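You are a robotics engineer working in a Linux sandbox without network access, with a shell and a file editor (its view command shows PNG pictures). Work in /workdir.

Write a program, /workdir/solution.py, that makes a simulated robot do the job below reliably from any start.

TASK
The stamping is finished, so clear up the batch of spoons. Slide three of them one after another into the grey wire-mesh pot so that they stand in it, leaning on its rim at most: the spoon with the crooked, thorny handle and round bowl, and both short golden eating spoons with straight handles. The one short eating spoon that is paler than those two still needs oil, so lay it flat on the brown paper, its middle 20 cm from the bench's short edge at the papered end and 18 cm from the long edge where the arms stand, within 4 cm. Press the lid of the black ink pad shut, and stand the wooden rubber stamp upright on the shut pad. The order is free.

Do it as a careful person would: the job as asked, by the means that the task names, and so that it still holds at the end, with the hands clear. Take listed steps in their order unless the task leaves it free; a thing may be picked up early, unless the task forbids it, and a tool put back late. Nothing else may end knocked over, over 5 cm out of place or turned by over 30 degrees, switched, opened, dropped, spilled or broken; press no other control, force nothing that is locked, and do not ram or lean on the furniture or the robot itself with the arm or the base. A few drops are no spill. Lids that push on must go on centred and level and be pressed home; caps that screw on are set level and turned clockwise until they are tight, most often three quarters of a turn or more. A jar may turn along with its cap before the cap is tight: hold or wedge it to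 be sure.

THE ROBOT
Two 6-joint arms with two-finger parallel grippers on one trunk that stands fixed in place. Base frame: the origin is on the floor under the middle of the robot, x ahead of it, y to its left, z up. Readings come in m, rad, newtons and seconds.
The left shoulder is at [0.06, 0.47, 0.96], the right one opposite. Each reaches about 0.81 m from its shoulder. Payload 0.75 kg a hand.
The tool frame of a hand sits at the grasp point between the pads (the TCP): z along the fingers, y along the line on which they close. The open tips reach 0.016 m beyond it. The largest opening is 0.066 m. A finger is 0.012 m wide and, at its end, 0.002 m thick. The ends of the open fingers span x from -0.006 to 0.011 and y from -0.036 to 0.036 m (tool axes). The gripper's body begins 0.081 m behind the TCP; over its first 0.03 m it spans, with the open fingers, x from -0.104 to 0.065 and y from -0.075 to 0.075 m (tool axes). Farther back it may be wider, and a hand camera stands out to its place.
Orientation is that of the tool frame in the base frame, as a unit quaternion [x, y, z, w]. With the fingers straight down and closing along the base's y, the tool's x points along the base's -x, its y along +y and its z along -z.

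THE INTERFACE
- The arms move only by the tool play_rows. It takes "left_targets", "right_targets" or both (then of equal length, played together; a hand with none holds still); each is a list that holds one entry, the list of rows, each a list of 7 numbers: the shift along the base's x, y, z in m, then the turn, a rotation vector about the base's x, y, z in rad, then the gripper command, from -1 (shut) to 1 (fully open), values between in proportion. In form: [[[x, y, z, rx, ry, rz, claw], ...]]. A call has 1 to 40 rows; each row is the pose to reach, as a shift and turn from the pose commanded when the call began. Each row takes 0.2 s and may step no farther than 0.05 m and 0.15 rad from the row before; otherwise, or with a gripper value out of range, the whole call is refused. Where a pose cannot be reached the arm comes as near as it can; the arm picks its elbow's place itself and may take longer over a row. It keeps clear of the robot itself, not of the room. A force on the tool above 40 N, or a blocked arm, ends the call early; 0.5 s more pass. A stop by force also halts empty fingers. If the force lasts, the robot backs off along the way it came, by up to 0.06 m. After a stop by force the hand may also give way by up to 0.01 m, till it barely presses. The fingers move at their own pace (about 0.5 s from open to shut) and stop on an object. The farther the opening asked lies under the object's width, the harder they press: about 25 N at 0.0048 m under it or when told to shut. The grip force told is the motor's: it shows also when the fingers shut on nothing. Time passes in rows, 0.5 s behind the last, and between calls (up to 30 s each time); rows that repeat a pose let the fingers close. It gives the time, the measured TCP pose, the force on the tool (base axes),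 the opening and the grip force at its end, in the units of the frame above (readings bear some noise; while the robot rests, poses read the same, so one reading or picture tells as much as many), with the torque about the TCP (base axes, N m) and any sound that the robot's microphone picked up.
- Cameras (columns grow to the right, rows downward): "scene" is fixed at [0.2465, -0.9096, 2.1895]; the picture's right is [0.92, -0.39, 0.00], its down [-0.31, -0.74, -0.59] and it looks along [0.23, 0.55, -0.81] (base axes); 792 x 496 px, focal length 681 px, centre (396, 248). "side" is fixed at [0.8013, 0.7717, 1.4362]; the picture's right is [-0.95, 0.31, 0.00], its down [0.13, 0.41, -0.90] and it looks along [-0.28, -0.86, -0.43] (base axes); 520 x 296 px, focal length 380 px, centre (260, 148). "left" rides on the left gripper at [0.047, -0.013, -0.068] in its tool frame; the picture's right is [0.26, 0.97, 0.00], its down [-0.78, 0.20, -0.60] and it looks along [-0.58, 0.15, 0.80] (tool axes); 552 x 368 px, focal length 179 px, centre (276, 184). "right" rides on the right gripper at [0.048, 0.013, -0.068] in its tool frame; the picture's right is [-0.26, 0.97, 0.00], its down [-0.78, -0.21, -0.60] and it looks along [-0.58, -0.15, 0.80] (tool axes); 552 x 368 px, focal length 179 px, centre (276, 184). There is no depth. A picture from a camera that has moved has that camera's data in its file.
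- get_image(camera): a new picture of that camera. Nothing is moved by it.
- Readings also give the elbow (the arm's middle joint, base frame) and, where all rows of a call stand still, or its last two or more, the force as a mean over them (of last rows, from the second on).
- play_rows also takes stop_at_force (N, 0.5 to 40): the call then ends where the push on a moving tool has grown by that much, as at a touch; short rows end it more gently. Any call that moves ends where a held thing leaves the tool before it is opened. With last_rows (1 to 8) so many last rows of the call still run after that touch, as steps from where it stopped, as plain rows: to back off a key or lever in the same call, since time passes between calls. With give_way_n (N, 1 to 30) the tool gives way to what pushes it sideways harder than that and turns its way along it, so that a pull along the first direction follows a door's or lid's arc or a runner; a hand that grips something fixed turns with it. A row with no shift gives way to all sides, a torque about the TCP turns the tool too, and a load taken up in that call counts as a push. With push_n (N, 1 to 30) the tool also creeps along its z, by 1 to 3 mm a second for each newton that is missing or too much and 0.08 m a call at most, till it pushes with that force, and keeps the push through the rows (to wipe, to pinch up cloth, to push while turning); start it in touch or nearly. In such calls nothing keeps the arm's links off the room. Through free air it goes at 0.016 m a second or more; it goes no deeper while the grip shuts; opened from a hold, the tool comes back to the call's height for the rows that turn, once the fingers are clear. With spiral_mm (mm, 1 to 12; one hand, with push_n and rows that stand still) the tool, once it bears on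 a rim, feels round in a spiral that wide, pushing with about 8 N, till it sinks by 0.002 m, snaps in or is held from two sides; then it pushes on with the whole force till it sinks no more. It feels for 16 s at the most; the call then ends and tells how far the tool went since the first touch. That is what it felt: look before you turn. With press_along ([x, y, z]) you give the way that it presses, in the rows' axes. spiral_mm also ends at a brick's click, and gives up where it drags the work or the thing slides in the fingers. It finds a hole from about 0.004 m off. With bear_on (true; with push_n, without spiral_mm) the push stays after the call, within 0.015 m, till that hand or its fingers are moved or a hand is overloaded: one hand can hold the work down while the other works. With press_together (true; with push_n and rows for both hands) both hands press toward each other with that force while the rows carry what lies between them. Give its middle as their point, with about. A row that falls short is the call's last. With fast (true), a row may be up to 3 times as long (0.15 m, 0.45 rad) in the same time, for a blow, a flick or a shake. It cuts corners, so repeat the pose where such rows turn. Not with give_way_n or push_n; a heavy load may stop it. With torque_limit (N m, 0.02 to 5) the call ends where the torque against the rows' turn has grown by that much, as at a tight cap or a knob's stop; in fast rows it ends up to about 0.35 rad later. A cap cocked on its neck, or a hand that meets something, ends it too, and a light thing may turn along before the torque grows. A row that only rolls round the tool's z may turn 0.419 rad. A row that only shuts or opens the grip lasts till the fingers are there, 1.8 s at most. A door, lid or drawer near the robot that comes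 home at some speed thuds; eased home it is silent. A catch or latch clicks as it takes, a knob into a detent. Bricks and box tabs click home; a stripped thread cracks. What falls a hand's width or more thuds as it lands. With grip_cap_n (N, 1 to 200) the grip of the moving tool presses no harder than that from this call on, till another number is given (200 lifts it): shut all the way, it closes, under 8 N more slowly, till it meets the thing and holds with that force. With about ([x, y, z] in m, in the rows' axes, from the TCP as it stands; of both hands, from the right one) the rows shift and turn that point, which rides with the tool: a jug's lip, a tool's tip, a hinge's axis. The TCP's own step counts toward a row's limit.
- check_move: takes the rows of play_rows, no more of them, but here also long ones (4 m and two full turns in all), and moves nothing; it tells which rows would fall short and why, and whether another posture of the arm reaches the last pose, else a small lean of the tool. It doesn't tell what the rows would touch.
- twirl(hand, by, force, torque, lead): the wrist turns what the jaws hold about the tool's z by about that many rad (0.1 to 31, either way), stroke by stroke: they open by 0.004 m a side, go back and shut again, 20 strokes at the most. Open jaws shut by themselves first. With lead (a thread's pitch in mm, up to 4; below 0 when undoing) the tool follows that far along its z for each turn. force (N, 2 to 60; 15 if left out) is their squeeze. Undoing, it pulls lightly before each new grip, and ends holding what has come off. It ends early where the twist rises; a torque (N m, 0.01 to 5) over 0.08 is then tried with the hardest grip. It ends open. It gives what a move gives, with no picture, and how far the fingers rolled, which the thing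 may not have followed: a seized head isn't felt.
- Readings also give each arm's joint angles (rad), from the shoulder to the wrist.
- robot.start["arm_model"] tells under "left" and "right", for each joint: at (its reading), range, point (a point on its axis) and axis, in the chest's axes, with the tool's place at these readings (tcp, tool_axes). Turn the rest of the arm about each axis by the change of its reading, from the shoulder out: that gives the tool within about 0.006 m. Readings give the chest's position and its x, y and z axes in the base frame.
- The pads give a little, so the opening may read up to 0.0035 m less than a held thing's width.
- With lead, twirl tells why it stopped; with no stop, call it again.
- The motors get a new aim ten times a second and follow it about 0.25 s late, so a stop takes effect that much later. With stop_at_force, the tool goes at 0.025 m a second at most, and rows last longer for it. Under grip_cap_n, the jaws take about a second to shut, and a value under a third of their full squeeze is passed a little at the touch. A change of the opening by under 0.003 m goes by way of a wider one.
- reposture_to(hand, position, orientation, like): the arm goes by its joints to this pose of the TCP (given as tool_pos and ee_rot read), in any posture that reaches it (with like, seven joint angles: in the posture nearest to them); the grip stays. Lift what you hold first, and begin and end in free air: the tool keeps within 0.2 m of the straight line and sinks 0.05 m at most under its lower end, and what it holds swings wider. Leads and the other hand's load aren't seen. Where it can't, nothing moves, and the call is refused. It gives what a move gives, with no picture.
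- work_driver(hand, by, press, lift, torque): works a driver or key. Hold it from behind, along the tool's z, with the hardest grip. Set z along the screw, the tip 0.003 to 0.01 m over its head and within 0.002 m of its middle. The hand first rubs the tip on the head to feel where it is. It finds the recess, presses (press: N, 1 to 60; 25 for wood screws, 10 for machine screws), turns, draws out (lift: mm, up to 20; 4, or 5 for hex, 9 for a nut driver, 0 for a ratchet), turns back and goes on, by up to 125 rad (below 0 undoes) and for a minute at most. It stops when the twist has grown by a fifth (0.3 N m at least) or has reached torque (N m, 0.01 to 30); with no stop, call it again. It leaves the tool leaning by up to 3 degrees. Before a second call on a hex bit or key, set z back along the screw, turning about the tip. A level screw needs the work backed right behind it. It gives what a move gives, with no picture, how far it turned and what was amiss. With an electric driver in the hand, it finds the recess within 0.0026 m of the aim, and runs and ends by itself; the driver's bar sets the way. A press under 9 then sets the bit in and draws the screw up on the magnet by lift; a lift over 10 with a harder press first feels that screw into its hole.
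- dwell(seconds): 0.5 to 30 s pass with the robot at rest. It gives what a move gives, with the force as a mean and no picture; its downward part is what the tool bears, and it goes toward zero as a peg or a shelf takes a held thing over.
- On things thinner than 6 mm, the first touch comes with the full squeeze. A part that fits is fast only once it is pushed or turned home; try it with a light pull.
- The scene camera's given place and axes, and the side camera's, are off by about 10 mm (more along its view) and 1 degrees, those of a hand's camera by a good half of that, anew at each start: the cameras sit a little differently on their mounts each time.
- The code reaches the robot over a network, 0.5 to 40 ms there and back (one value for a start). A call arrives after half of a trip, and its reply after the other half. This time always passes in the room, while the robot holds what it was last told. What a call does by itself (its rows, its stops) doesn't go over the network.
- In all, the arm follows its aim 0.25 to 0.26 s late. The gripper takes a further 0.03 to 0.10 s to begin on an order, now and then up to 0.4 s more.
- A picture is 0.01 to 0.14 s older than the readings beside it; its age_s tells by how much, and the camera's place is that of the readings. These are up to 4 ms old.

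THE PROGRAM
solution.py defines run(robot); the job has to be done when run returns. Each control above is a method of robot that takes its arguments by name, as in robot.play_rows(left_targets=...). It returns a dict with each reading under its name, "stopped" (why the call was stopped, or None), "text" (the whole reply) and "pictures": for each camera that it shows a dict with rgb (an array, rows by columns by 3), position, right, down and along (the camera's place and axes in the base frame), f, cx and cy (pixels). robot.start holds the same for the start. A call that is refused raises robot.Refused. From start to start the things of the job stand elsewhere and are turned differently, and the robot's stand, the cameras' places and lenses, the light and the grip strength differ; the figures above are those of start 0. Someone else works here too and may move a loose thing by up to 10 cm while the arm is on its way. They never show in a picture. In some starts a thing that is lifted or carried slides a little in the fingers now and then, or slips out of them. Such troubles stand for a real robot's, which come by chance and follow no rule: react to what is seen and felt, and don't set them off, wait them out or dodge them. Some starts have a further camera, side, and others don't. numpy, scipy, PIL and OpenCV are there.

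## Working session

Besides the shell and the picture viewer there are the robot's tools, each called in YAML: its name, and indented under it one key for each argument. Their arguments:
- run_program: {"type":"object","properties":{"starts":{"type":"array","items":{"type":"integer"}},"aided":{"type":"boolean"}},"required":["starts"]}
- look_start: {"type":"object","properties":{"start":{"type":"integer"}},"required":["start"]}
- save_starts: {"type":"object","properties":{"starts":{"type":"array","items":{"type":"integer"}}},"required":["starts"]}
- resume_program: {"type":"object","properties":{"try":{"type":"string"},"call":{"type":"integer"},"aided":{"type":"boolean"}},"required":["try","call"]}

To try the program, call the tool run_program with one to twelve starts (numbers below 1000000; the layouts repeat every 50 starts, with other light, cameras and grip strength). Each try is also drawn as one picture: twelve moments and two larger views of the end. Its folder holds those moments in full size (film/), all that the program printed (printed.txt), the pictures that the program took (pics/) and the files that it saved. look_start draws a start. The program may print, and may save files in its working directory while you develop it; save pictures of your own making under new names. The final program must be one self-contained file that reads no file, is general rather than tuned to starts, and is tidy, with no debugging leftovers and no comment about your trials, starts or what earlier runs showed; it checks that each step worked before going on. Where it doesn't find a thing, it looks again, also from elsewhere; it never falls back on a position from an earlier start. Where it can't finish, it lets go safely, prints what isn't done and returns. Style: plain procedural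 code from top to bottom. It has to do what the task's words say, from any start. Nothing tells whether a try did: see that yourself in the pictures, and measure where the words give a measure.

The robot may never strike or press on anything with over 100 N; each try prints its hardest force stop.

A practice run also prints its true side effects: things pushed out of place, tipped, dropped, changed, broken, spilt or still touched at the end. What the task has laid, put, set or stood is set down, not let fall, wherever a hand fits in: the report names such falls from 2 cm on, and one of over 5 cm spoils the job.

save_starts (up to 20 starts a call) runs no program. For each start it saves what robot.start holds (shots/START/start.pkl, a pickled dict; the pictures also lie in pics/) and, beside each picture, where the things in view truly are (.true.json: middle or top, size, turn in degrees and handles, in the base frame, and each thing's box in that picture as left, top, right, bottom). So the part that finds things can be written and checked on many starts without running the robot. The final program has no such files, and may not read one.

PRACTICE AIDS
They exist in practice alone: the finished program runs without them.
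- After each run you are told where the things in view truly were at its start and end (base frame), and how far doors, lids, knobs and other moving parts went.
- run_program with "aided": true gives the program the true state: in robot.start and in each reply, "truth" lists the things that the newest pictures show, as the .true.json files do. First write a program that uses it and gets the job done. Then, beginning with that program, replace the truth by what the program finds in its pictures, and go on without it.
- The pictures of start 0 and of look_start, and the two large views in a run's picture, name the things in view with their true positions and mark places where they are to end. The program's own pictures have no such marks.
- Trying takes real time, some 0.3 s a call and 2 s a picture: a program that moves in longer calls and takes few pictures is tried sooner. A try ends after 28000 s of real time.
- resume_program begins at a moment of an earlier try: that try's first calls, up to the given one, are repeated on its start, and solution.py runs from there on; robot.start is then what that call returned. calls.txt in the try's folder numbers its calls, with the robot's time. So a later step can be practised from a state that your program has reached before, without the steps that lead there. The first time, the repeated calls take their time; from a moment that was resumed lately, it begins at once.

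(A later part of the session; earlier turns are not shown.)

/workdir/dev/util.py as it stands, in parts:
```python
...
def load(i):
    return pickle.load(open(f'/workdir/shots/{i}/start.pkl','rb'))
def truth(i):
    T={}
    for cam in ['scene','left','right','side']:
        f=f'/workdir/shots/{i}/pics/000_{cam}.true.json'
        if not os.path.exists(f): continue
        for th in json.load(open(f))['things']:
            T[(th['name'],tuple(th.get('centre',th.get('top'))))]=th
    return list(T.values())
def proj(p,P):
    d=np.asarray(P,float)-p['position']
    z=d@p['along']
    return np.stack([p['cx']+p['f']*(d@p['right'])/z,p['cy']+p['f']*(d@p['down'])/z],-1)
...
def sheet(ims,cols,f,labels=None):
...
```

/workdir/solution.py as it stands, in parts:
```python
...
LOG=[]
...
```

View /tmp/a.png

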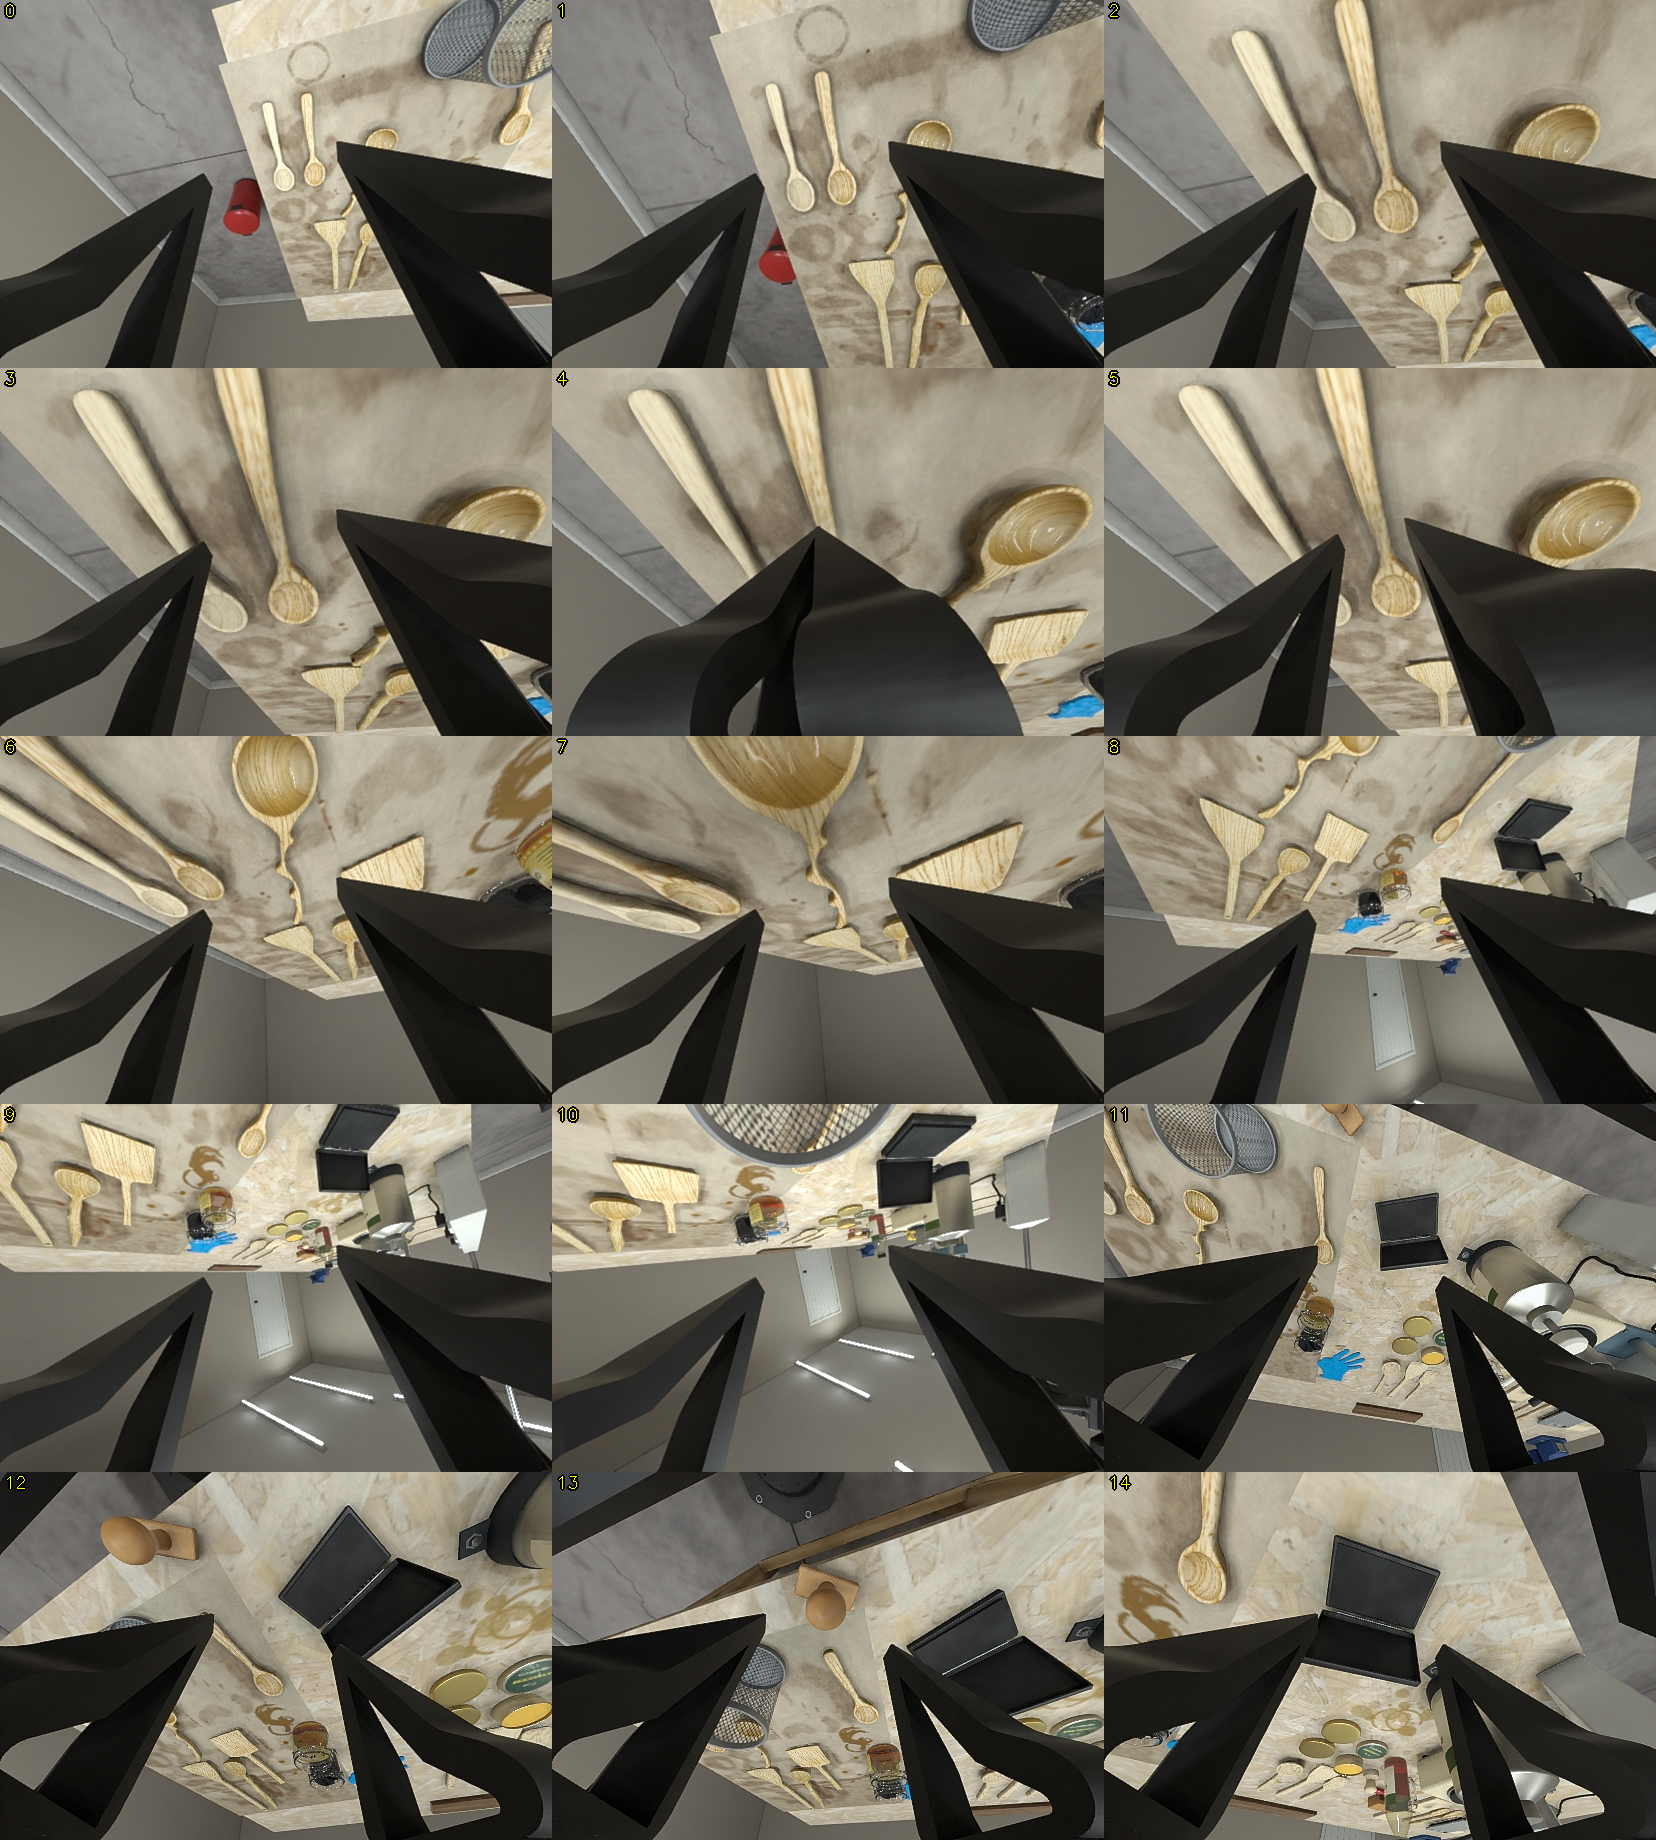

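```bash
cd /workdir/dev
cat > gtmap.py <<'E'
"""dev only: true scene camera poses by aligning all starts to a common bench map"""
from util import *
from scipy.spatial.transform import Rotation as Rot
from scipy.optimize import least_squares
RES=0.002; X0,X1,Y0,Y1=0.27,1.10,-0.40,0.55
xs=np.arange(X0,X1,RES); ys=np.arange(Y0,Y1,RES)
GX,GY=np.meshgrid(xs,ys,indexing='ij')
def offset(T):
    t=[a for a in T if a['name'].startswith('paper')][0]['top']
    return np.array([t[0]-0.73,t[1]+0.12,0])
def moved(p,d):
    R=Rot.from_rotvec(d[3:]); q=dict(p)
    q['position']=p['position']+d[:3]
    for k in('right','down','along'): q[k]=R.apply(p[k])
    return q
def warp(p,off):
    uv=proj(p,np.stack([GX,GY,GX*0+0.88],-1)+off).astype(np.float32)-0.5
    im=cv2.remap(p['rgb'],uv[...,0],uv[...,1],cv2.INTER_CUBIC)
    h,w=p['rgb'].shape[:2]
    ok=(uv[...,0]>1)&(uv[...,0]<w-2)&(uv[...,1]>1)&(uv[...,1]<h-2)
    return im,ok
def feat(im):
    g=np.log(im.astype(np.float32).mean(2)+8)
    d=cv2.GaussianBlur(g,(0,0),0.8)-cv2.GaussianBlur(g,(0,0),4)
    return np.tanh(d/0.04)
def backproj(p,uv,z=0.88):
    r=p['along']+((uv[:,0]-p['cx'])/p['f'])[:,None]*p['right']+((uv[:,1]-p['cy'])/p['f'])[:,None]*p['down']
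    return p['position']+r*((z-p['position'][2])/r[:,2])[:,None]
def match(p,off,ref,refok,S,H=14):
    im,ok=warp(p,off); f=feat(im); A=[];B=[]
    for i in range(H+S,len(xs)-H-S,12):
        for j in range(H+S,len(ys)-H-S,12):
            if not ok[i-H-S:i+H+S+1,j-H-S:j+H+S+1].all() or refok[i-H:i+H+1,j-H:j+H+1].mean()<0.95: continue
            c=cv2.matchTemplate(f[i-H-S:i+H+S+1,j-H-S:j+H+S+1],ref[i-H:i+H+1,j-H:j+H+1],cv2.TM_CCOEFF_NORMED)
            a,b=np.unravel_index(c.argmax(),c.shape)
            if c[a,b]<0.5 or min(a,b)==0 or max(a,b)==2*S: continue
            da=0.5*(c[a-1,b]-c[a+1,b])/(c[a-1,b]-2*c[a,b]+c[a+1,b]); db=0.5*(c[a,b-1]-c[a,b+1])/(c[a,b-1]-2*c[a,b]+c[a,b+1])
            A.append([xs[i],ys[j],0.88]); B.append([xs[i]+(a+da-S)*RES,ys[j]+(b+db-S)*RES,0.88])
    return np.array(A)+off,proj(p,np.array(B)+off)
def fit(p,A,uv):
    d=np.zeros(6)
    for sc in (0.01,0.003,0.001):
        d=least_squares(lambda d:np.r_[(backproj(moved(p,d),uv)-A)[:,:2].ravel(),d*0.001],d,loss='cauchy',f_scale=sc).x
    e=np.linalg.norm((backproj(moved(p,d),uv)-A),axis=1)
    return moved(p,d),e
if __name__=='__main__':
    P0=[load(i)['pictures']['scene'] for i in range(50)]; OFF=[offset(truth(i)) for i in range(50)]
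    P=[dict(p) for p in P0]
    im,ok=warp(P[6],OFF[6]); ref=feat(im); refok=ok&(GX>0.3)&(GY>-0.36)
    for it,S in enumerate((30,6,3,3)):
        for i in range(50):
            A,uv=match(P[i],OFF[i],ref,refok,S); P[i],e=fit(P[i],A,uv)
            if it==3: print(i,len(e),(e<0.0015).sum(),np.round((P[i]['position']-P0[i]['position'])*1000),np.degrees(np.arccos(min(1,P[i]['along']@P0[i]['along']))).round(2))
        # gauge: homography that best takes the aligned frame to the nominal frames on average
        pts=np.array([[x,y,0.88] for x in(0.35,0.55,0.75) for y in(-0.3,0,0.3)])
        tgt=np.mean([backproj(P0[i],proj(P[i],pts+OFF[i]))-OFF[i] for i in range(50)],0)
        print('gauge',(tgt-pts)[:,:2].ravel()*1000)
        for i in range(50): P[i],_=fit(P[i],tgt+OFF[i],proj(P[i],pts+OFF[i]))
        W=[warp(P[i],OFF[i]) for i in range(50)]
        F=np.array([np.where(ok,feat(im),np.nan) for im,ok in W]); ref=np.nan_to_num(np.nanmean(F,0)).astype(np.float32)
        sd=cv2.GaussianBlur(np.nan_to_num(np.nanstd(F,0)),(0,0),2)
        refok=(np.isfinite(F).sum(0)>8)&(GX>0.3)&(GY>-0.36)
        if it>0: refok&=sd<0.55
    rgb=np.nanmedian(np.array([np.where(ok[...,None],im,np.nan) for im,ok in W],dtype=np.float32),0)
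    pickle.dump((ref,refok,[{k:v for k,v in p.items() if k!='rgb'} for p in P],OFF),open('gt.pkl','wb'))
    sheet([np.nan_to_num(rgb)[::-1,::-1],((ref*127+128)*refok)[::-1,::-1]],2,'/tmp/a.png')
E
time python3 gtmap.py 2>&1 | grep -v Warn | tail -60
```

```text
gauge [11.0825 16.0434 15.94    9.8204 20.778   3.2366  6.7357 13.0751 11.4701  6.9946 16.1891  0.5535  2.5727 10.0993  7.1842  4.1652 11.7844 -2.1292]
gauge [-0.0843 -0.1551  0.0086 -0.054   0.0876 -0.2492  0.0225  0.0339  0.0114  0.141  -0.0092 -0.048   0.1348  0.2196  0.02    0.3359 -0.1003  0.1562]
gauge [-0.1171 -0.0487 -0.0405  0.0761  0.0225  0.0019 -0.0059 -0.0306 -0.0008  0.0837 -0.005  -0.0008  0.0888 -0.0159  0.0226  0.0911 -0.0489 -0.0006]
0 255 255 [-1.  3. -0.] 0.0
1 107 107 [6. 5. 9.] 0.53
2 256 256 [ 5.  4. 18.] 0.57
3 229 224 [ 10. -10.   5.] 0.0
4 243 243 [-21. -11. -16.] 1.77
5 142 140 [-2. 19. 20.] 0.55
6 252 252 [ -9.  22. -21.] 0.68
7 81 81 [ -0. -16.  -5.] 0.75
8 254 254 [2. 2. 9.] 0.75
9 217 216 [  7. -15.   7.] 0.83
10 234 234 [  7. -12.   9.] 0.65
11 247 247 [-1. -3.  1.] 1.0
12 241 241 [-5. -7.  5.] 1.1
13 253 253 [-9.  2. -4.] 0.75
14 84 84 [-8. -3. -3.] 1.42
15 251 251 [-5. -6. -5.] 0.0
16 251 251 [ 2.  6. 12.] 0.54
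17 143 143 [10. -4. -6.] 0.65
18 147 146 [ 4. -2. -1.] 0.85
19 135 135 [ 4. -6.  3.] 0.0
20 174 174 [-2. -2. -7.] 0.0
21 126 126 [-12. -12.  -5.] 0.29
22 255 255 [ -9. -11.  22.] 1.33
23 256 256 [ -7. -14.   0.] 0.82
24 230 230 [6. 3. 8.] 1.2
25 250 250 [-9. -4. 10.] 0.73
26 221 221 [-7.  8. 13.] 0.82
27 249 249 [-14.  -3. -11.] 0.32
28 249 249 [-4. -4.  7.] 1.41
29 250 250 [-11.  11.   2.] 1.01
30 246 246 [ 2. -8. -3.] 0.36
31 157 157 [-8. 10.  8.] 0.0
32 249 248 [10. 10.  1.] 0.48
33 245 245 [  1.  23. -13.] 1.09
34 233 233 [ -8. -10.  -3.] 0.89
35 257 257 [ 3. -9. -1.] 0.45
36 256 256 [11. -3.  5.] 1.31
37 101 101 [3. 4. 5.] 0.23
38 166 165 [ 2.  8. -2.] 0.74
39 158 158 [ -5.  -6. -16.] 0.69
40 148 148 [ -0. -12.  -7.] 0.0
41 214 214 [-3.  8.  4.] 0.93
42 129 128 [-7. -2. -7.] 0.53
43 244 244 [ 8. -8. 13.] 1.47
44 205 203 [-9. -7. -7.] 0.0
45 247 247 [ 4.  4. -6.] 0.63
46 237 234 [ -7. -10.  13.] 0.73
47 252 252 [ 5. -6. -7.] 0.51
48 192 190 [ 9. 12. -1.] 0.72
49 240 237 [  1. -13.   6.] 1.19
gauge [-0.0962 -0.0236 -0.0375  0.0993  0.0076  0.0367  0.0062 -0.0254 -0.0021  0.0823 -0.0197  0.0047  0.0859 -0.0305  0.0107  0.0652 -0.0696 -0.0243]
real	1m21.175s
user	1m20.764s
sys	0m4.124s
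```

View /tmp/a.png

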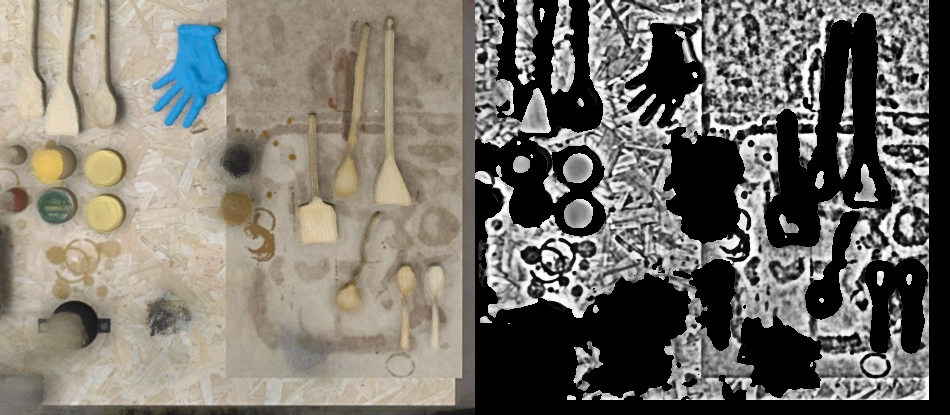

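```bash
cd /workdir; cat > dev/kin.py <<'E'
import numpy as np
from scipy.spatial.transform import Rotation as Rot
SG={'left':-1.0,'right':1.0}
SH={'left':np.array([0.06,0.47,0.96]),'right':np.array([0.06,-0.47,0.96])}
L1=np.hypot(0.06,0.3); OFFS=np.arctan2(0.06,0.3); L2=0.3; L3=0.1998
def rz(a): c,s=np.cos(a),np.sin(a); return np.array([[c,-s,0],[s,c,0],[0,0,1.]])
def ry(a): c,s=np.cos(a),np.sin(a); return np.array([[c,0,s],[0,1.,0],[-s,0,c]])
def fk(h,q):
    s=SG[h]; A=rz(s*q[0]); F=A@ry(q[1]+q[2]); R=F@rz(s*q[3])@ry(q[4])@rz(s*q[5])
    return SH[h]+A@ry(q[1]+OFFS)[:,2]*L1+F[:,2]*L2+R[:,2]*L3,R
def ik(h,p,R):
    s=SG[h]; w=p-R[:,2]*L3-SH[h]; az=np.arctan2(w[1],w[0]); r=np.hypot(w[0],w[1]); d=np.linalg.norm(w)
    c=(d*d-L1*L1-L2*L2)/(2*L1*L2)
    if c>0.995: return None
    b=np.arccos(c); a=np.arctan2(r,w[2])-np.arctan2(L2*np.sin(b),L1+L2*np.cos(b))
    M=(rz(az)@ry(a+b)).T@R
    return np.array([s*az,a-OFFS,b+OFFS,s*np.arctan2(M[1,2],M[0,2]),np.arccos(np.clip(M[2,2],-1,1)),s*np.arctan2(M[2,1],-M[2,0])])
def ori(yaw,tilt,roll=0): return rz(np.radians(yaw))@ry(np.radians(180-tilt))@rz(np.radians(roll))
E
cat dev/kin.py > solution.py; cat >> solution.py <<'E'
import pickle
def run(robot):
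    st=dict(robot.start); LOG=[]; MOV=[]
    cmd={h:(np.array(st[h+'_tool_pos']),Rot.from_quat(st[h+'_ee_rot']).as_matrix()) for h in SG}
    def play(h,poses,g):
        for k in range(0,len(poses),40):
            p0,R0=cmd[h]
            rows=[[*(p-p0),*Rot.from_matrix(R@R0.T).as_rotvec(),g] for p,R in poses[k:k+40]]
            r=robot.play_rows(**{h+'_targets':[rows]}); st.update(r); cmd[h]=poses[k:k+40][-1]
            if r['stopped']: print(r['stopped'])
        MOV.append((h,cmd[h],{k:v for k,v in st.items() if k not in('pictures','truth')}))
    def go(h,p,R,g=1.0):
        q0=ik(h,*cmd[h]); q1=ik(h,np.array(p),R)
        for n in range(1,200):
            P=[fk(h,q0+(q1-q0)*k/n) for k in range(n+1)]
            if all(np.linalg.norm(a[0]-b[0])<0.048 and Rot.from_matrix(a[1]@b[1].T).magnitude()<0.145 for a,b in zip(P,P[1:])): break
        play(h,P[1:],g)
    def shot(c):
        r=robot.get_image(camera=c); LOG.append((c,r['pictures'][c],{k:v for k,v in st.items() if k not in('pictures','truth')}))
    rng=np.random.default_rng(int(st['left_tool_pos'][0]*1e4))
    for h in('right','left'):
        p,R=cmd[h]; go(h,[p[0],p[1],1.15],R)
        n=0
        while n<18:
            y=rng.uniform(-0.3,0.0) if h=='right' else rng.uniform(-0.05,0.2)
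            p=np.array([rng.uniform(0.35,0.6),y,rng.uniform(1.04,1.16)])
            R=ori((35 if h=='right' else -40)+rng.uniform(-45,45),rng.uniform(-20,45),rng.choice([0,0,0,90,-90,150,-150]))
            q=ik(h,p,R)
            if q is None or not(0.35<q[4]<2.1) or abs(q[5])>2.9 or abs(q[3])>1.2: continue
            if n and abs(q[5]-ik(h,*cmd[h])[5])>3.2: continue
            go(h,p,R); shot(h); n+=1
            if n%3==0:
                for k in range(3):
                    p=p+rng.normal(0,0.006,3)
                    if ik(h,p,R) is not None: go(h,p,R)
        go(h,[0.3,-0.5 if h=='right' else 0.25,1.17],ori(0,0))
    shot('scene')
    pickle.dump((robot.start,LOG,MOV),open('log.pkl','wb'))
E
```

```text
(no output)
```

run_program:
  starts: [0,3,8,13]

```text
start 0: the program ran to its end; ended at 142 s after 113 calls; force stops 0; side effects: none; picture: runs/005_start0/film.png
truly, at the start (base frame, m): round thorn spoon middle [0.581, -0.17, 0.889], turned 162.0 degrees; brush pot top [0.386, -0.062, 0.884], turned -34.0 degrees; finished eating spoon middle [0.472, 0.055, 0.886], turned 10.0 degrees; finished eating spoon middle [0.49, -0.26, 0.886], turned 0.0 degrees; sanded eating spoon middle [0.49, -0.32, 0.886], turned 0.0 degrees; papered oiling area top [0.73, -0.12, 0.88], turned 90.0 degrees; ink pad lid middle [0.463, 0.223, 0.924], turned to 100.5 degrees (shut 0.0, open 180.0); rubber stamp middle [0.311, 0.065, 0.919], turned 55.0 degrees; ink pad middle [0.419, 0.201, 0.887], turned -64.0 degrees; brush pot middle [0.386, -0.062, 0.929], turned -34.0 degrees; oil pump middle [0.475, 0.4, 1.074], slid to -0.0 (shut 0.0, open 0.013)
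truly, at the end (base frame, m): round thorn spoon middle [0.581, -0.17, 0.889], turned 162.0 degrees; brush pot top [0.386, -0.062, 0.884], turned -34.0 degrees; finished eating spoon middle [0.472, 0.055, 0.886], turned 10.0 degrees; finished eating spoon middle [0.49, -0.26, 0.886], turned 0.0 degrees; sanded eating spoon middle [0.49, -0.32, 0.886], turned 0.0 degrees; papered oiling area top [0.73, -0.12, 0.88], turned 90.0 degrees; ink pad lid middle [0.463, 0.223, 0.924], turned to 100.5 degrees (shut 0.0, open 180.0); rubber stamp middle [0.311, 0.065, 0.919], turned 55.0 degrees; ink pad middle [0.419, 0.201, 0.887], turned -64.0 degrees; oil pump middle [0.475, 0.4, 1.074], slid to -0.0 (shut 0.0, open 0.013); brush pot middle [0.386, -0.062, 0.929], turned -34.0 degrees
truly, parts that move: ink pad lid turns from 0 (shut) to 180 (open) degrees: 100.5 at the start, 100.5 to 100.5 on the way, 100.5 at the end; oil pump slides from 0 (shut) to 13 (open) mm: -0 at the start, -0 to -0 on the way, -0 at the end

start 3: the program ran to its end; ended at 135 s after 111 calls; force stops 0; side effects: none; picture: runs/005_start3/film.png
truly, at the start (base frame, m): round thorn spoon middle [0.581, -0.07, 0.889], turned 162.0 degrees; brush pot top [0.467, 0.07, 0.884], turned -73.0 degrees; finished eating spoon middle [0.49, 0.161, 0.886], turned 0.0 degrees; finished eating spoon middle [0.49, -0.159, 0.886], turned 0.0 degrees; sanded eating spoon middle [0.49, -0.219, 0.886], turned 0.0 degrees; papered oiling area top [0.73, -0.02, 0.88], turned 90.0 degrees; ink pad lid middle [0.502, 0.274, 0.924], turned to 100.5 degrees (shut 0.0, open 180.0); rubber stamp middle [0.353, 0.303, 0.919], turned -79.0 degrees; ink pad middle [0.551, 0.277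, 0.887], turned 93.0 degrees; brush pot middle [0.467, 0.07, 0.929], turned -73.0 degrees; oil pump middle [0.474, 0.5, 1.074], slid to -0.0 (shut 0.0, open 0.013); oil jar middle [0.687, 0.175, 0.912], turned 52.0 degrees; oil jar lid middle [0.675, 0.435, 0.885], turned 90.0 degrees
truly, at the end (base frame, m): round thorn spoon middle [0.581, -0.07, 0.889], turned 162.0 degrees; brush pot top [0.467, 0.07, 0.884], turned -73.0 degrees; finished eating spoon middle [0.49, 0.161, 0.886], turned 0.0 degrees; finished eating spoon middle [0.49, -0.159, 0.886], turned 0.0 degrees; sanded eating spoon middle [0.49, -0.219, 0.886], turned 0.0 degrees; papered oiling area top [0.73, -0.02, 0.88], turned 90.0 degrees; ink pad lid middle [0.502, 0.274, 0.924], turned to 100.5 degrees (shut 0.0, open 180.0); rubber stamp middle [0.353, 0.303, 0.919], turned -79.0 degrees; ink pad middle [0.551, 0.277, 0.887], turned 93.0 degrees; oil pump middle [0.474, 0.5, 1.074], slid to -0.0 (shut 0.0, open 0.013); brush pot middle [0.467, 0.07, 0.929], turned -73.0 degrees
truly, parts that move: ink pad lid turns from 0 (shut) to 180 (open) degrees: 100.5 at the start, 100.5 to 100.5 on the way, 100.5 at the end; oil pump slides from 0 (shut) to 13 (open) mm: -0 at the start, -0 to -0 on the way, -0 at the end

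start 8: the program ran to its end; ended at 134 s after 112 calls; force stops 0; side effects: none; picture: runs/005_start8/film.png
truly, at the start (base frame, m): round thorn spoon middle [0.631, -0.17, 0.889], turned 162.0 degrees; brush pot top [0.41, -0.018, 0.884], turned 105.0 degrees; finished eating spoon middle [0.584, 0.098, 0.886], turned -160.0 degrees; finished eating spoon middle [0.54, -0.26, 0.886], turned 0.0 degrees; sanded eating spoon middle [0.54, -0.32, 0.886], turned 0.0 degrees; papered oiling area top [0.78, -0.12, 0.88], turned 90.0 degrees; ink pad lid middle [0.473, 0.278, 0.924], turned to 100.5 degrees (shut 0.0, open 180.0); rubber stamp middle [0.378, 0.216, 0.919], turned -106.0 degrees; ink pad middle [0.509, 0.244, 0.887], turned 46.0 degrees; brush pot middle [0.41, -0.018, 0.929], turned 105.0 degrees; oil pump middle [0.525, 0.4, 1.074], slid to -0.0 (shut 0.0, open 0.013)
truly, at the end (base frame, m): round thorn spoon middle [0.631, -0.17, 0.889], turned 162.0 degrees; brush pot top [0.41, -0.018, 0.884], turned 105.0 degrees; finished eating spoon middle [0.584, 0.098, 0.886], turned -160.0 degrees; finished eating spoon middle [0.54, -0.26, 0.886], turned 0.0 degrees; sanded eating spoon middle [0.54, -0.32, 0.886], turned 0.0 degrees; papered oiling area top [0.78, -0.12, 0.88], turned 90.0 degrees; ink pad lid middle [0.473, 0.278, 0.924], turned to 100.5 degrees (shut 0.0, open 180.0); rubber stamp middle [0.378, 0.216, 0.919], turned -106.0 degrees; ink pad middle [0.509, 0.244, 0.887], turned 46.0 degrees; oil pump middle [0.525, 0.4, 1.074], slid to -0.0 (shut 0.0, open 0.013); brush pot middle [0.41, -0.018, 0.929], turned 105.0 degrees
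truly, parts that move: ink pad lid turns from 0 (shut) to 180 (open) degrees: 100.5 at the start, 100.5 to 100.5 on the way, 100.5 at the end; oil pump slides from 0 (shut) to 13 (open) mm: -0 at the start, -0 to -0 on the way, -0 at the end

start 13: the program ran to its end; ended at 131 s after 110 calls; force stops 0; side effects: none; picture: runs/005_start13/film.png
truly, at the start (base frame, m): round thorn spoon middle [0.581, -0.12, 0.889], turned 162.0 degrees; brush pot top [0.444, 0.023, 0.884], turned -16.0 degrees; finished eating spoon middle [0.49, 0.11, 0.886], turned 0.0 degrees; finished eating spoon middle [0.49, -0.21, 0.886], turned 0.0 degrees; sanded eating spoon middle [0.49, -0.27, 0.886], turned 0.0 degrees; papered oiling area top [0.73, -0.07, 0.88], turned 90.0 degrees; ink pad lid middle [0.507, 0.155, 0.924], turned to 100.5 degrees (shut 0.0, open 180.0); rubber stamp middle [0.33, 0.203, 0.919], turned -111.0 degrees; ink pad middle [0.51, 0.204, 0.887], turned 177.0 degrees; brush pot middle [0.444, 0.023, 0.929], turned -16.0 degrees; oil pump middle [0.475, 0.45, 1.074], slid to -0.0 (shut 0.0, open 0.013); oil jar middle [0.687, 0.125, 0.912], turned 52.0 degrees
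truly, at the end (base frame, m): round thorn spoon middle [0.581, -0.12, 0.889], turned 162.0 degrees; brush pot top [0.444, 0.023, 0.884], turned -16.0 degrees; finished eating spoon middle [0.49, 0.11, 0.886], turned 0.0 degrees; finished eating spoon middle [0.49, -0.21, 0.886], turned 0.0 degrees; sanded eating spoon middle [0.49, -0.27, 0.886], turned 0.0 degrees; papered oiling area top [0.73, -0.07, 0.88], turned 90.0 degrees; ink pad lid middle [0.507, 0.155, 0.924], turned to 100.5 degrees (shut 0.0, open 180.0); rubber stamp middle [0.33, 0.203, 0.919], turned -111.0 degrees; ink pad middle [0.51, 0.204, 0.887], turned 177.0 degrees; oil pump middle [0.475, 0.45, 1.074], slid to -0.0 (shut 0.0, open 0.013); brush pot middle [0.444, 0.023, 0.929], turned -16.0 degrees
truly, parts that move: ink pad lid turns from 0 (shut) to 180 (open) degrees: 100.5 at the start, 100.5 to 100.5 on the way, 100.5 at the end; oil pump slides from 0 (shut) to 13 (open) mm: -0 at the start, -0 to -0 on the way, -0 at the end
```

```bash
ls /workdir/runs
```

```text
004_start0
005_start0
005_start13
005_start3
005_start8
```

```bash
cd /workdir/dev; cat > gthand.py <<'E'
from gtmap import *
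from kin import *
ref,refok,SP,OFF=pickle.load(open('/workdir/dev/gt.pkl','rb'))
def warp2(p,off):
    P=np.stack([GX,GY,GX*0+0.88],-1)+off
    z=(P-p['position'])@p['along']
    uv=proj(p,P).astype(np.float32)-0.5
    im=cv2.remap(cv2.GaussianBlur(p['rgb'],(0,0),0.6),uv[...,0],uv[...,1],cv2.INTER_CUBIC)
    dark=cv2.dilate((p['rgb'].max(2)<75).astype(np.uint8),np.ones((5,5)))
    ok=(cv2.remap(1-dark,uv[...,0],uv[...,1],cv2.INTER_NEAREST)>0)&(z>0.02)&(np.linalg.norm(P-p['position'],axis=-1)<0.5)
    return im,ok
def feat2(im,ok):
    g=np.log(im.astype(np.float32).mean(2)+8); w=ok.astype(np.float32)
    b=lambda s:cv2.GaussianBlur(g*w,(0,0),s)/(cv2.GaussianBlur(w,(0,0),s)+1e-4)
    return np.tanh((b(0.8)-b(4))/0.04)*w
R0=(ref*refok).astype(np.float32)
def match2(p,off,S,H,thr):
    im,ok=warp2(p,off); f=feat2(im,ok); A=[];B=[]; Rp=np.pad(R0,S+H)
    for i in range(H,len(xs)-H,8):
        for j in range(H,len(ys)-H,8):
            if ok[i-H:i+H+1,j-H:j+H+1].mean()<0.9: continue
            c=cv2.matchTemplate(Rp[i:i+2*(H+S)+1,j:j+2*(H+S)+1],f[i-H:i+H+1,j-H:j+H+1],cv2.TM_CCORR)/(f[i-H:i+H+1,j-H:j+H+1]**2).sum()
            a,b=np.unravel_index(c.argmax(),c.shape)
            if c[a,b]<thr or min(a,b)==0 or max(a,b)==2*S: continue
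            da=0.5*(c[a-1,b]-c[a+1,b])/(c[a-1,b]-2*c[a,b]+c[a+1,b]); db=0.5*(c[a,b-1]-c[a,b+1])/(c[a,b-1]-2*c[a,b]+c[a,b+1])
            B.append([xs[i],ys[j],0.88]); A.append([xs[i]+(a+da-S)*RES,ys[j]+(b+db-S)*RES,0.88])
    return np.array(A)+off,proj(p,np.array(B)+off)
def truepose(p,off):
    for S,H in((25,14),(12,12),(4,10),(2,10)):
        A,uv=match2(p,off,S,H,0.25); p,e=fit(p,A,uv)
    return p,e
if __name__=='__main__':
  out={}
  for s in (0,3,8,13):
    st,LOG,MOV=pickle.load(open(f'../runs/005_start{s}/log.pkl','rb'))
    for c,p,r in LOG[:-1]:
        try: q,e=truepose(p,OFF[s])
        except Exception as ex: print('fail'); continue
        M=lambda p:np.array([p['right'],p['down'],p['along']]).T
        Rt=Rot.from_quat(r[c+'_ee_rot']).as_matrix()
        dr=Rot.from_matrix(M(q)@M(p).T).as_rotvec(); dp=q['position']-p['position']
        out.setdefault((s,c),[]).append((p,q,r,(e<0.001).sum(),len(e)))
        if s in(0,): print(s,c,(e<0.001).sum(),len(e),'base',np.round(dp*1000,1),np.degrees(dr).round(1),'tool',np.round(Rt.T@dp*1000,1),np.degrees(Rt.T@dr).round(1),np.round(r[c+'_joint angles'],1)[[0,1,3,4,5,6]])
  pickle.dump(out,open('hand_gt.pkl','wb'))
E
time python3 gthand.py
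```

```text
0 right 93 124 base [-3.6 -6.4 -8.6] [1.6 1.5 1.6] tool [0.5 5.5 9.9] [ 0.5 -1.8 -2. ] [ 0.7  0.2  1.4 -0.   1.7 -1.9]
0 right 166 214 base [-0.8 -1.5 -8. ] [ 0.1 -0.1  3. ] tool [4.2 0.3 7. ] [-0.9 -0.1 -2.9] [ 0.9  0.4  0.8  0.1  1.6 -0.3]
0 right 62 87 base [-3.4 -0.4 -6.2] [1.  1.6 2.7] tool [ 2.2 -0.7  6.7] [ 0.3  1.  -3.1] [ 0.5  0.3  1.2 -0.1  1.9  1.2]
0 right 159 219 base [-2.2 -1.1 -7.8] [0.4 0.8 2.5] tool [3.4 0.2 7.4] [-1.   0.5 -2.4] [ 0.6  0.1  1.2 -0.   1.7  0.1]
0 right 175 238 base [ 0.6  2.7 -5.3] [-0.7 -0.2  2.2] tool [ 1.5 -0.6  5.7] [ 0.3  0.5 -2.3] [0.3 0.1 1.6 0.2 1.  1.1]
0 right 153 220 base [-1.3  0.7 -7.2] [ 0.4 -0.1  2.1] tool [2.8 1.4 6.6] [-0.9 -0.5 -1.9] [ 0.8  0.2  1.3  0.1  1.3 -0.4]
0 right 208 276 base [-2.8 -1.  -7.7] [0.  0.6 3. ] tool [ 4.1 -0.7  7.1] [-0.6  0.6 -2.9] [ 0.7  0.3  1.  -0.1  1.7  0.6]
0 right 177 231 base [ 2.1  3.7 -5.8] [-1.2  0.5  1.4] tool [1.1 2.7 6.6] [-0.2  0.9 -1.7] [ 0.6 -0.1  1.7 -0.2  0.9  0.2]
0 right 221 294 base [ 1.8  1.6 -6. ] [-0.9  0.   2.4] tool [-1.2 -0.6  6.3] [ 1.  -0.1 -2.4] [0.6 0.1 1.4 0.1 1.1 2.4]
0 right 199 258 base [-1.  -0.6 -7.7] [-0.4  0.7  2.4] tool [ 3.3 -0.6  7. ] [-0.3  0.7 -2.4] [ 0.6  0.2  1.2 -0.2  1.5  0.6]
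0 right 106 156 base [ 3.4 -4.1 -8.3] [-1.9  1.6  1.5] tool [ 2.8 -3.5  8.8] [ 0.5  1.3 -2.5] [ 0.9  0.2  1.2 -0.7  1.4  1.1]
0 right 158 205 base [-3.5 -2.3 -8.1] [1.5 0.9 2.2] tool [1.3 3.  8.5] [-0.5 -1.4 -2.4] [ 0.5  0.2  1.4  0.   1.7 -1.3]
0 right 285 360 base [-1.2  2.5 -5.5] [-0.2 -0.4  2.4] tool [ 2.2 -0.8  5.7] [ 0.   0.6 -2.4] [0.4 0.1 1.6 0.3 1.2 0.9]
0 right 275 341 base [-2.6 -1.3 -6.3] [0.6 0.5 2.8] tool [ 1.3 -3.   6.1] [-0.2  1.  -2.7] [0.6 0.4 0.9 0.  1.7 1.2]
0 right 160 196 base [ 3.1 -2.6 -9.2] [-0.9  1.   1.4] tool [3.1 3.7 8.9] [-1.1 -0.3 -1.5] [ 1.1  0.3  1.2 -0.5  1.2 -0.6]
0 right 256 337 base [-1.1  1.  -8. ] [-0.6 -0.1  2.7] tool [3.6 1.6 7.2] [-0.5  0.2 -2.7] [ 0.7  0.4  0.9 -0.1  1.4  0.2]
0 right 171 238 base [ 0.1  4.6 -5.5] [-0.  -0.8  1.4] tool [0.8 2.7 6.6] [-0.4 -0.4 -1.5] [ 0.4 -0.2  1.9  0.5  0.9 -0.7]
0 right 192 260 base [ 1.4 -2.2 -7.7] [-0.6  0.2  2.3] tool [ 4.1 -2.5  6.5] [-0.8  0.5 -2.1] [ 1.   0.1  1.4 -0.2  1.2  0.3]
0 left 294 343 base [-7.5 -1.9 -0.7] [-1.6  0.9  2.8] tool [ 2.4 -7.4  0.2] [ 0.9 -0.9 -3.1] [ 0.7  0.3  1.1  0.1  1.5 -0.3]
0 left 312 339 base [ 1.  -2.4  2.3] [-2.3  0.7  2.1] tool [ 2.1 -2.5 -1.2] [-0.2  0.9 -3.1] [ 0.7  0.3  1.1 -0.3  1.2  2.1]
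0 left 313 364 base [-6.4 -0.3 -2.3] [-1.5  0.5  2.8] tool [ 3.1 -5.8  1.9] [ 0.5 -1.2 -2.9] [ 0.6  0.4  0.9  0.1  1.7 -0.5]
0 left 158 211 base [-2.5  3.9 -2. ] [-3.   1.1  2.4] tool [ 3.9 -3.2  0.2] [ 1.1 -1.2 -3.7] [ 1.1  0.4  1.  -0.5  1.4 -0.5]
0 left 336 376 base [-0.8 -3.5  1.4] [-1.9  0.6  1.8] tool [ 3.6 -1.1 -1. ] [-0.   0.8 -2.6] [ 0.7  0.7  0.5 -0.2  1.5  1.9]
0 left 250 289 base [-2.6 -4.4 -0.4] [-1.1  0.2  2.5] tool [ 4.7 -1.9  0.6] [ 0.7  0.7 -2.6] [0.7 0.5 0.7 0.  1.9 1.4]
0 left 307 348 base [-3.9 -3.7 -1.2] [-2.8  1.1  2.5] tool [ 2.8 -4.7 -0.7] [ 0.9  0.3 -3.8] [ 0.9  0.3  1.2 -0.4  1.1  0.7]
0 left 301 367 base [ 0.2 -2.9  3. ] [-1.3  1.4  2.2] tool [ 3.7 -1.4 -1.2] [-0.   0.9 -2.8] [0.8 0.6 0.7 0.2 1.4 2.1]
0 left 193 227 base [-5.2 -4.1 -1.1] [-1.3 -0.1  3.1] tool [ 4.4 -5.   1.1] [ 1.3 -0.3 -3.1] [0.7 0.4 1.1 0.  1.6 0.5]
0 left 223 286 base [-5.1  0.7 -1.3] [-1.6  1.6  2.6] tool [ 3.4 -4.1 -0.1] [ 0.9 -0.7 -3.3] [ 0.9  0.6  0.7  0.1  1.5 -0.2]
0 left 299 345 base [-6.1  0.  -2.3] [-1.5  0.7  2.5] tool [ 2.6 -5.7  1.8] [ 0.4 -1.2 -2.7] [ 0.5  0.6  0.6  0.2  1.7 -0.7]
0 left 381 459 base [2.9 2.1 0.9] [-2.8  1.2  2.2] tool [ 1.  -3.3  1.2] [-1.2 -0.6 -3.5] [ 1.1  0.5  0.7 -0.6  1.5 -2.8]
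0 left 279 316 base [-4.9 -2.7 -1.4] [-2.   0.7  2. ] tool [ 2.6 -5.1  0.4] [ 0.9 -0.7 -2.6] [ 0.7  0.2  1.2 -0.   1.3  0.1]
0 left 65 88 base [-0.8  1.9 -1.5] [-1.5  2.   2.6] tool [-0.2 -2.5  0.2] [-1.  -0.7 -3.4] [ 0.8  0.3  1.2  0.3  1.2 -2.1]
0 left 189 242 base [-6.2 -2.6 -1. ] [-1.6  0.3  2.3] tool [ 4.4 -5.1  0.5] [ 1.3 -0.4 -2.5] [ 0.8  0.1  1.4 -0.   1.5  0.3]
0 left 222 262 base [-4.4  2.2 -3.6] [-2.8  1.   2.7] tool [ 1.7 -5.8  0.6] [ 0.7 -1.  -3.9] [ 0.9  0.2  1.4 -0.4  1.1 -0.6]
0 left 208 230 base [-0.4 -4.   1.1] [-1.6  0.7  2. ] tool [ 3.9 -1.3 -0.7] [-0.2  0.9 -2.5] [ 0.9  0.3  1.2 -0.2  1.4  2.1]
0 left 269 319 base [-4.2 -4.7 -1.3] [-2.9  1.1  2.7] tool [ 2.3 -6.1 -0.2] [ 0.8 -0.2 -4. ] [ 0.9  0.2  1.5 -0.4  0.9  0.6]
real	2m59.452s
user	2m47.662s
sys	0m9.561s
```

```bash
cd /workdir/dev; cat > fiterr.py <<'E'
from gtmap import *
from kin import *
D=pickle.load(open('hand_gt.pkl','rb'))
M=lambda p:np.array([p['right'],p['down'],p['along']]).T
def orth(A): return Rot.from_matrix(A).as_matrix()
def grav(h,q):
    # unit gravity torque shapes
    p,R=fk(h,q); s=SG[h]; A=rz(s*q[0]); F=A@ry(q[1]+q[2]); G=F@rz(s*q[3])
    el=SH[h]+A@ry(q[1]+OFFS)[:,2]*L1; w=el+F[:,2]*L2
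    ms=[(0.8,(SH[h]+el)/2),(0.6,(el+w)/2),(0.75,w+R[:,2]*0.08)]
    g=np.array([0,0,-9.81])
    tq=lambda o,a,k:sum(m*np.cross(c-o,g)@a for m,c in ms[k:])
    return np.array([0,tq(SH[h],A[:,1],0),tq(el,A[:,1],1),tq(w,s*F[:,2],2),tq(w,G[:,1],2),0])
def jac(h,q):
    p,R=fk(h,q); J=np.zeros((6,6))
    for k in range(6):
        d=np.zeros(6); d[k]=1e-5; p2,R2=fk(h,q+d); J[:3,k]=(p2-p)/1e-5; J[3:,k]=Rot.from_matrix(R2@R.T).as_rotvec()/1e-5
    return J
for (s,h),L in D.items():
  L=[l for l in L if l[3]>90]
  for mode in('off','off+sag','off+sag+tq'):
    def res(x,raw=False):
        out=[]
        for p,t,r,_,_ in L:
            q=np.array(r[h+'_joint angles'])[[0,1,3,4,5,6]]
            p0,R0=fk(h,q); cp=R0.T@(p['position']-p0); cR=R0.T@orth(M(p))
            dq=x[:6].copy()
            if 'sag' in mode: dq+=x[12:18]*grav(h,q)
            if 'tq' in mode: dq+=x[18:24]*(jac(h,q).T@np.r_[r[h+'_force'],r[h+'_torque']])*0.1
            p1,R1=fk(h,q+dq)
            pos=p1+R1@(cp+x[6:9]); Rc=R1@Rot.from_rotvec(x[9:12]).as_matrix()@cR
            out.append(np.r_[(pos-t['position'])*1000,np.degrees(Rot.from_matrix(Rc@orth(M(t)).T).as_rotvec())*4])
        out=np.array(out)
        return out if raw else np.r_[out.ravel(),x[:6]/0.04,x[6:9]/0.005,x[9:12]/0.01,x[12:]/0.02]
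    x=least_squares(res,np.zeros(24)).x; e=res(x,True)
    print(s,h,mode,len(L),'rms',e[:,:3].std(0).round(1),(e[:,3:].std(0)/4).round(2),'off',np.degrees(x[:6]).round(1),'mnt',(x[6:9]*1000).round(1),np.degrees(x[9:12]).round(1),'' if mode=='off' else (x[13:17]*1000).round(1),(x[18:]*1000).round(0) if 'tq' in mode else '')
E
time python3 fiterr.py
```

```text
0 right off 17 rms [0.7 1.2 0.7] [0.22 0.23 0.31] off [-0.4 -0.4  0.3  1.2  0.5 -2.7] mnt [0.3 2.8 9. ] [ 0.2 -0.3 -0.2]  
0 right off+sag 17 rms [0.6 1.2 0.6] [0.2  0.21 0.31] off [-0.4 -0.5  0.9  1.2  0.6 -2.7] mnt [0.2 2.8 9.5] [ 0.2 -0.3 -0.2] [ 0.3 -3.4 14.4 10. ] 
0 right off+sag+tq 17 rms [0.6 1.2 0.5] [0.2  0.17 0.31] off [-0.4 -0.5  0.9  1.2  0.6 -2.7] mnt [0.2 2.7 9.5] [ 0.2 -0.3 -0.2] [ 0.6 -3.2 13.8  9.7] [ -4. -10.   5.   3.  -8.   9.]
0 left off 17 rms [0.6 0.9 0.8] [0.16 0.18 0.34] off [-0.  -0.6  0.3  1.1 -0.2  2.7] mnt [ 3.  -0.7  3.7] [ 0.  -0.3 -0.2]  
0 left off+sag 17 rms [0.6 0.9 0.6] [0.13 0.12 0.33] off [-0.  -0.8  1.7  1.  -0.3  2.7] mnt [ 3.1 -0.8  4.4] [ 0.1 -0.2 -0.2] [ 0.4 -7.9 20.2 22. ] 
0 left off+sag+tq 17 rms [0.6 0.8 0.6] [0.13 0.12 0.32] off [-0.  -0.7  1.7  1.  -0.3  2.7] mnt [ 3.1 -0.8  4.4] [ 0.1 -0.2 -0.2] [ 0.3 -7.9 20.  21.6] [-2. -0.  1.  2.  0.  7.]
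3 right off 13 rms [1.3 2.1 2.3] [0.38 0.58 0.17] off [-0.9  0.9 -1.6  0.8  3.5 -4.1] mnt [-0.1  6.  -3.8] [ 0.7  0.1 -0.3]  
3 right off+sag 13 rms [1.3 2.1 2.3] [0.37 0.57 0.17] off [-1.   1.  -1.6  0.8  3.4 -4.1] mnt [ 0.   6.  -3.3] [ 0.7  0.2 -0.3] [-0.2 -0.5  8.  21.1] 
3 right off+sag+tq 13 rms [1.2 2.  2.1] [0.37 0.52 0.2 ] off [-1.   1.3 -1.5  0.8  3.3 -4.1] mnt [ 0.2  6.  -4.2] [ 0.7  0.2 -0.3] [-1.1 -1.5  7.8 14.1] [  7.  22. -12.   4.  15.   1.]
3 left off 18 rms [0.8 0.7 0.8] [0.14 0.14 0.22] off [ 0.3  0.8 -0.8 -0.9  1.6 -0.7] mnt [ -3.7  -1.5 -11.5] [ 0.2 -0.   0.1]  
3 left off+sag 18 rms [0.8 0.7 0.7] [0.14 0.14 0.22] off [ 0.3  1.2 -0.4 -0.9  1.6 -0.7] mnt [ -3.7  -1.5 -11.7] [ 0.2 -0.   0.1] [-1.  -2.4 -0.9  3.2] 
3 left off+sag+tq 18 rms [0.8 0.7 0.7] [0.14 0.14 0.22] off [ 0.2  1.1 -0.5 -0.9  1.6 -0.7] mnt [ -3.6  -1.6 -11.5] [ 0.2 -0.   0.1] [-0.8 -2.1 -1.2  3.6] [-8.  2. -3.  6.  3.  2.]
8 right off 17 rms [0.9 1.5 0.6] [0.24 0.2  0.36] off [-0.5 -0.2  0.1  0.7  0.1 -3.4] mnt [5.5 1.4 0.2] [-0.6 -1.  -0.2]  
8 right off+sag 17 rms [0.9 1.5 0.6] [0.2  0.2  0.36] off [-0.5 -0.   0.6  0.7  0.1 -3.4] mnt [5.5 1.4 0.3] [-0.6 -1.  -0.2] [-0.4 -2.8 14.2  5.3] 
8 right off+sag+tq 17 rms [0.9 1.3 0.6] [0.21 0.2  0.35] off [-0.5  0.   0.6  0.7 -0.  -3.4] mnt [ 5.6  1.3 -0.2] [-0.6 -1.  -0.2] [-0.4 -2.2 16.6  6.8] [10. -9.  5. -6.  1.  0.]
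8 left off 18 rms [0.7 1.1 1.3] [0.25 0.23 0.33] off [ 0.9  0.1 -0.5 -2.2  0.8 -0.8] mnt [-1.5  1.9 -4. ] [-0.3 -0.1  0. ]  
8 left off+sag 18 rms [0.6 1.  1.2] [0.21 0.22 0.34] off [ 0.9  0.5  0.3 -2.2  0.5 -0.8] mnt [-1.4  1.9 -3.5] [-0.3 -0.1  0. ] [-1.2 -4.6 12.3 26.4] 
8 left off+sag+tq 18 rms [0.6 1.  1.2] [0.21 0.22 0.33] off [ 0.9  0.5  0.2 -2.2  0.5 -0.8] mnt [-1.4  2.  -3.3] [-0.4 -0.1  0. ] [-1.1 -4.1 11.3 27.8] [ 6.  4. -3. -3.  4.  8.]
13 right off 17 rms [0.5 0.7 0.5] [0.11 0.09 0.1 ] off [-0.2 -0.2  0.3  0.1  0.6 -0.8] mnt [ 1.2 -1.2  0.9] [-0.7  0.  -0. ]  
13 right off+sag 17 rms [0.5 0.7 0.4] [0.1  0.09 0.1 ] off [-0.2 -0.2  0.9  0.1  0.6 -0.8] mnt [ 1.2 -1.2  0.9] [-0.7 -0.  -0. ] [-0.1 -3.2  2.8  2.7] 
13 right off+sag+tq 17 rms [0.5 0.7 0.4] [0.1  0.09 0.1 ] off [-0.2 -0.2  0.9  0.1  0.6 -0.8] mnt [ 1.2 -1.2  1. ] [-0.7 -0.  -0. ] [-0.1 -3.2  2.6  3.1] [-2. -1.  0. -0. -0.  1.]
13 left off 18 rms [0.6 1.  0.9] [0.13 0.14 0.12] off [-0.7  1.1 -1.4  0.9  2.7 -1.2] mnt [-3.4  3.5 -0.3] [-0.5 -0.6  0. ]  
13 left off+sag 18 rms [0.6 1.  0.6] [0.17 0.13 0.12] off [-0.7  1.5 -1.7  0.9  2.7 -1.2] mnt [-3.3  3.4 -0.6] [-0.4 -0.5  0. ] [-1.   1.7 -9.8  1. ] 
13 left off+sag+tq 18 rms [0.5 1.  0.6] [0.17 0.12 0.12] off [-0.7  1.5 -1.7  0.9  2.7 -1.2] mnt [-3.4  3.5 -0.6] [-0.5 -0.6  0. ] [-1.1  1.5 -8.9  0.3] [ 2.  2. -1. -2. -3.  1.]
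real	1m50.125s
user	1m49.411s
sys	0m0.316s
```

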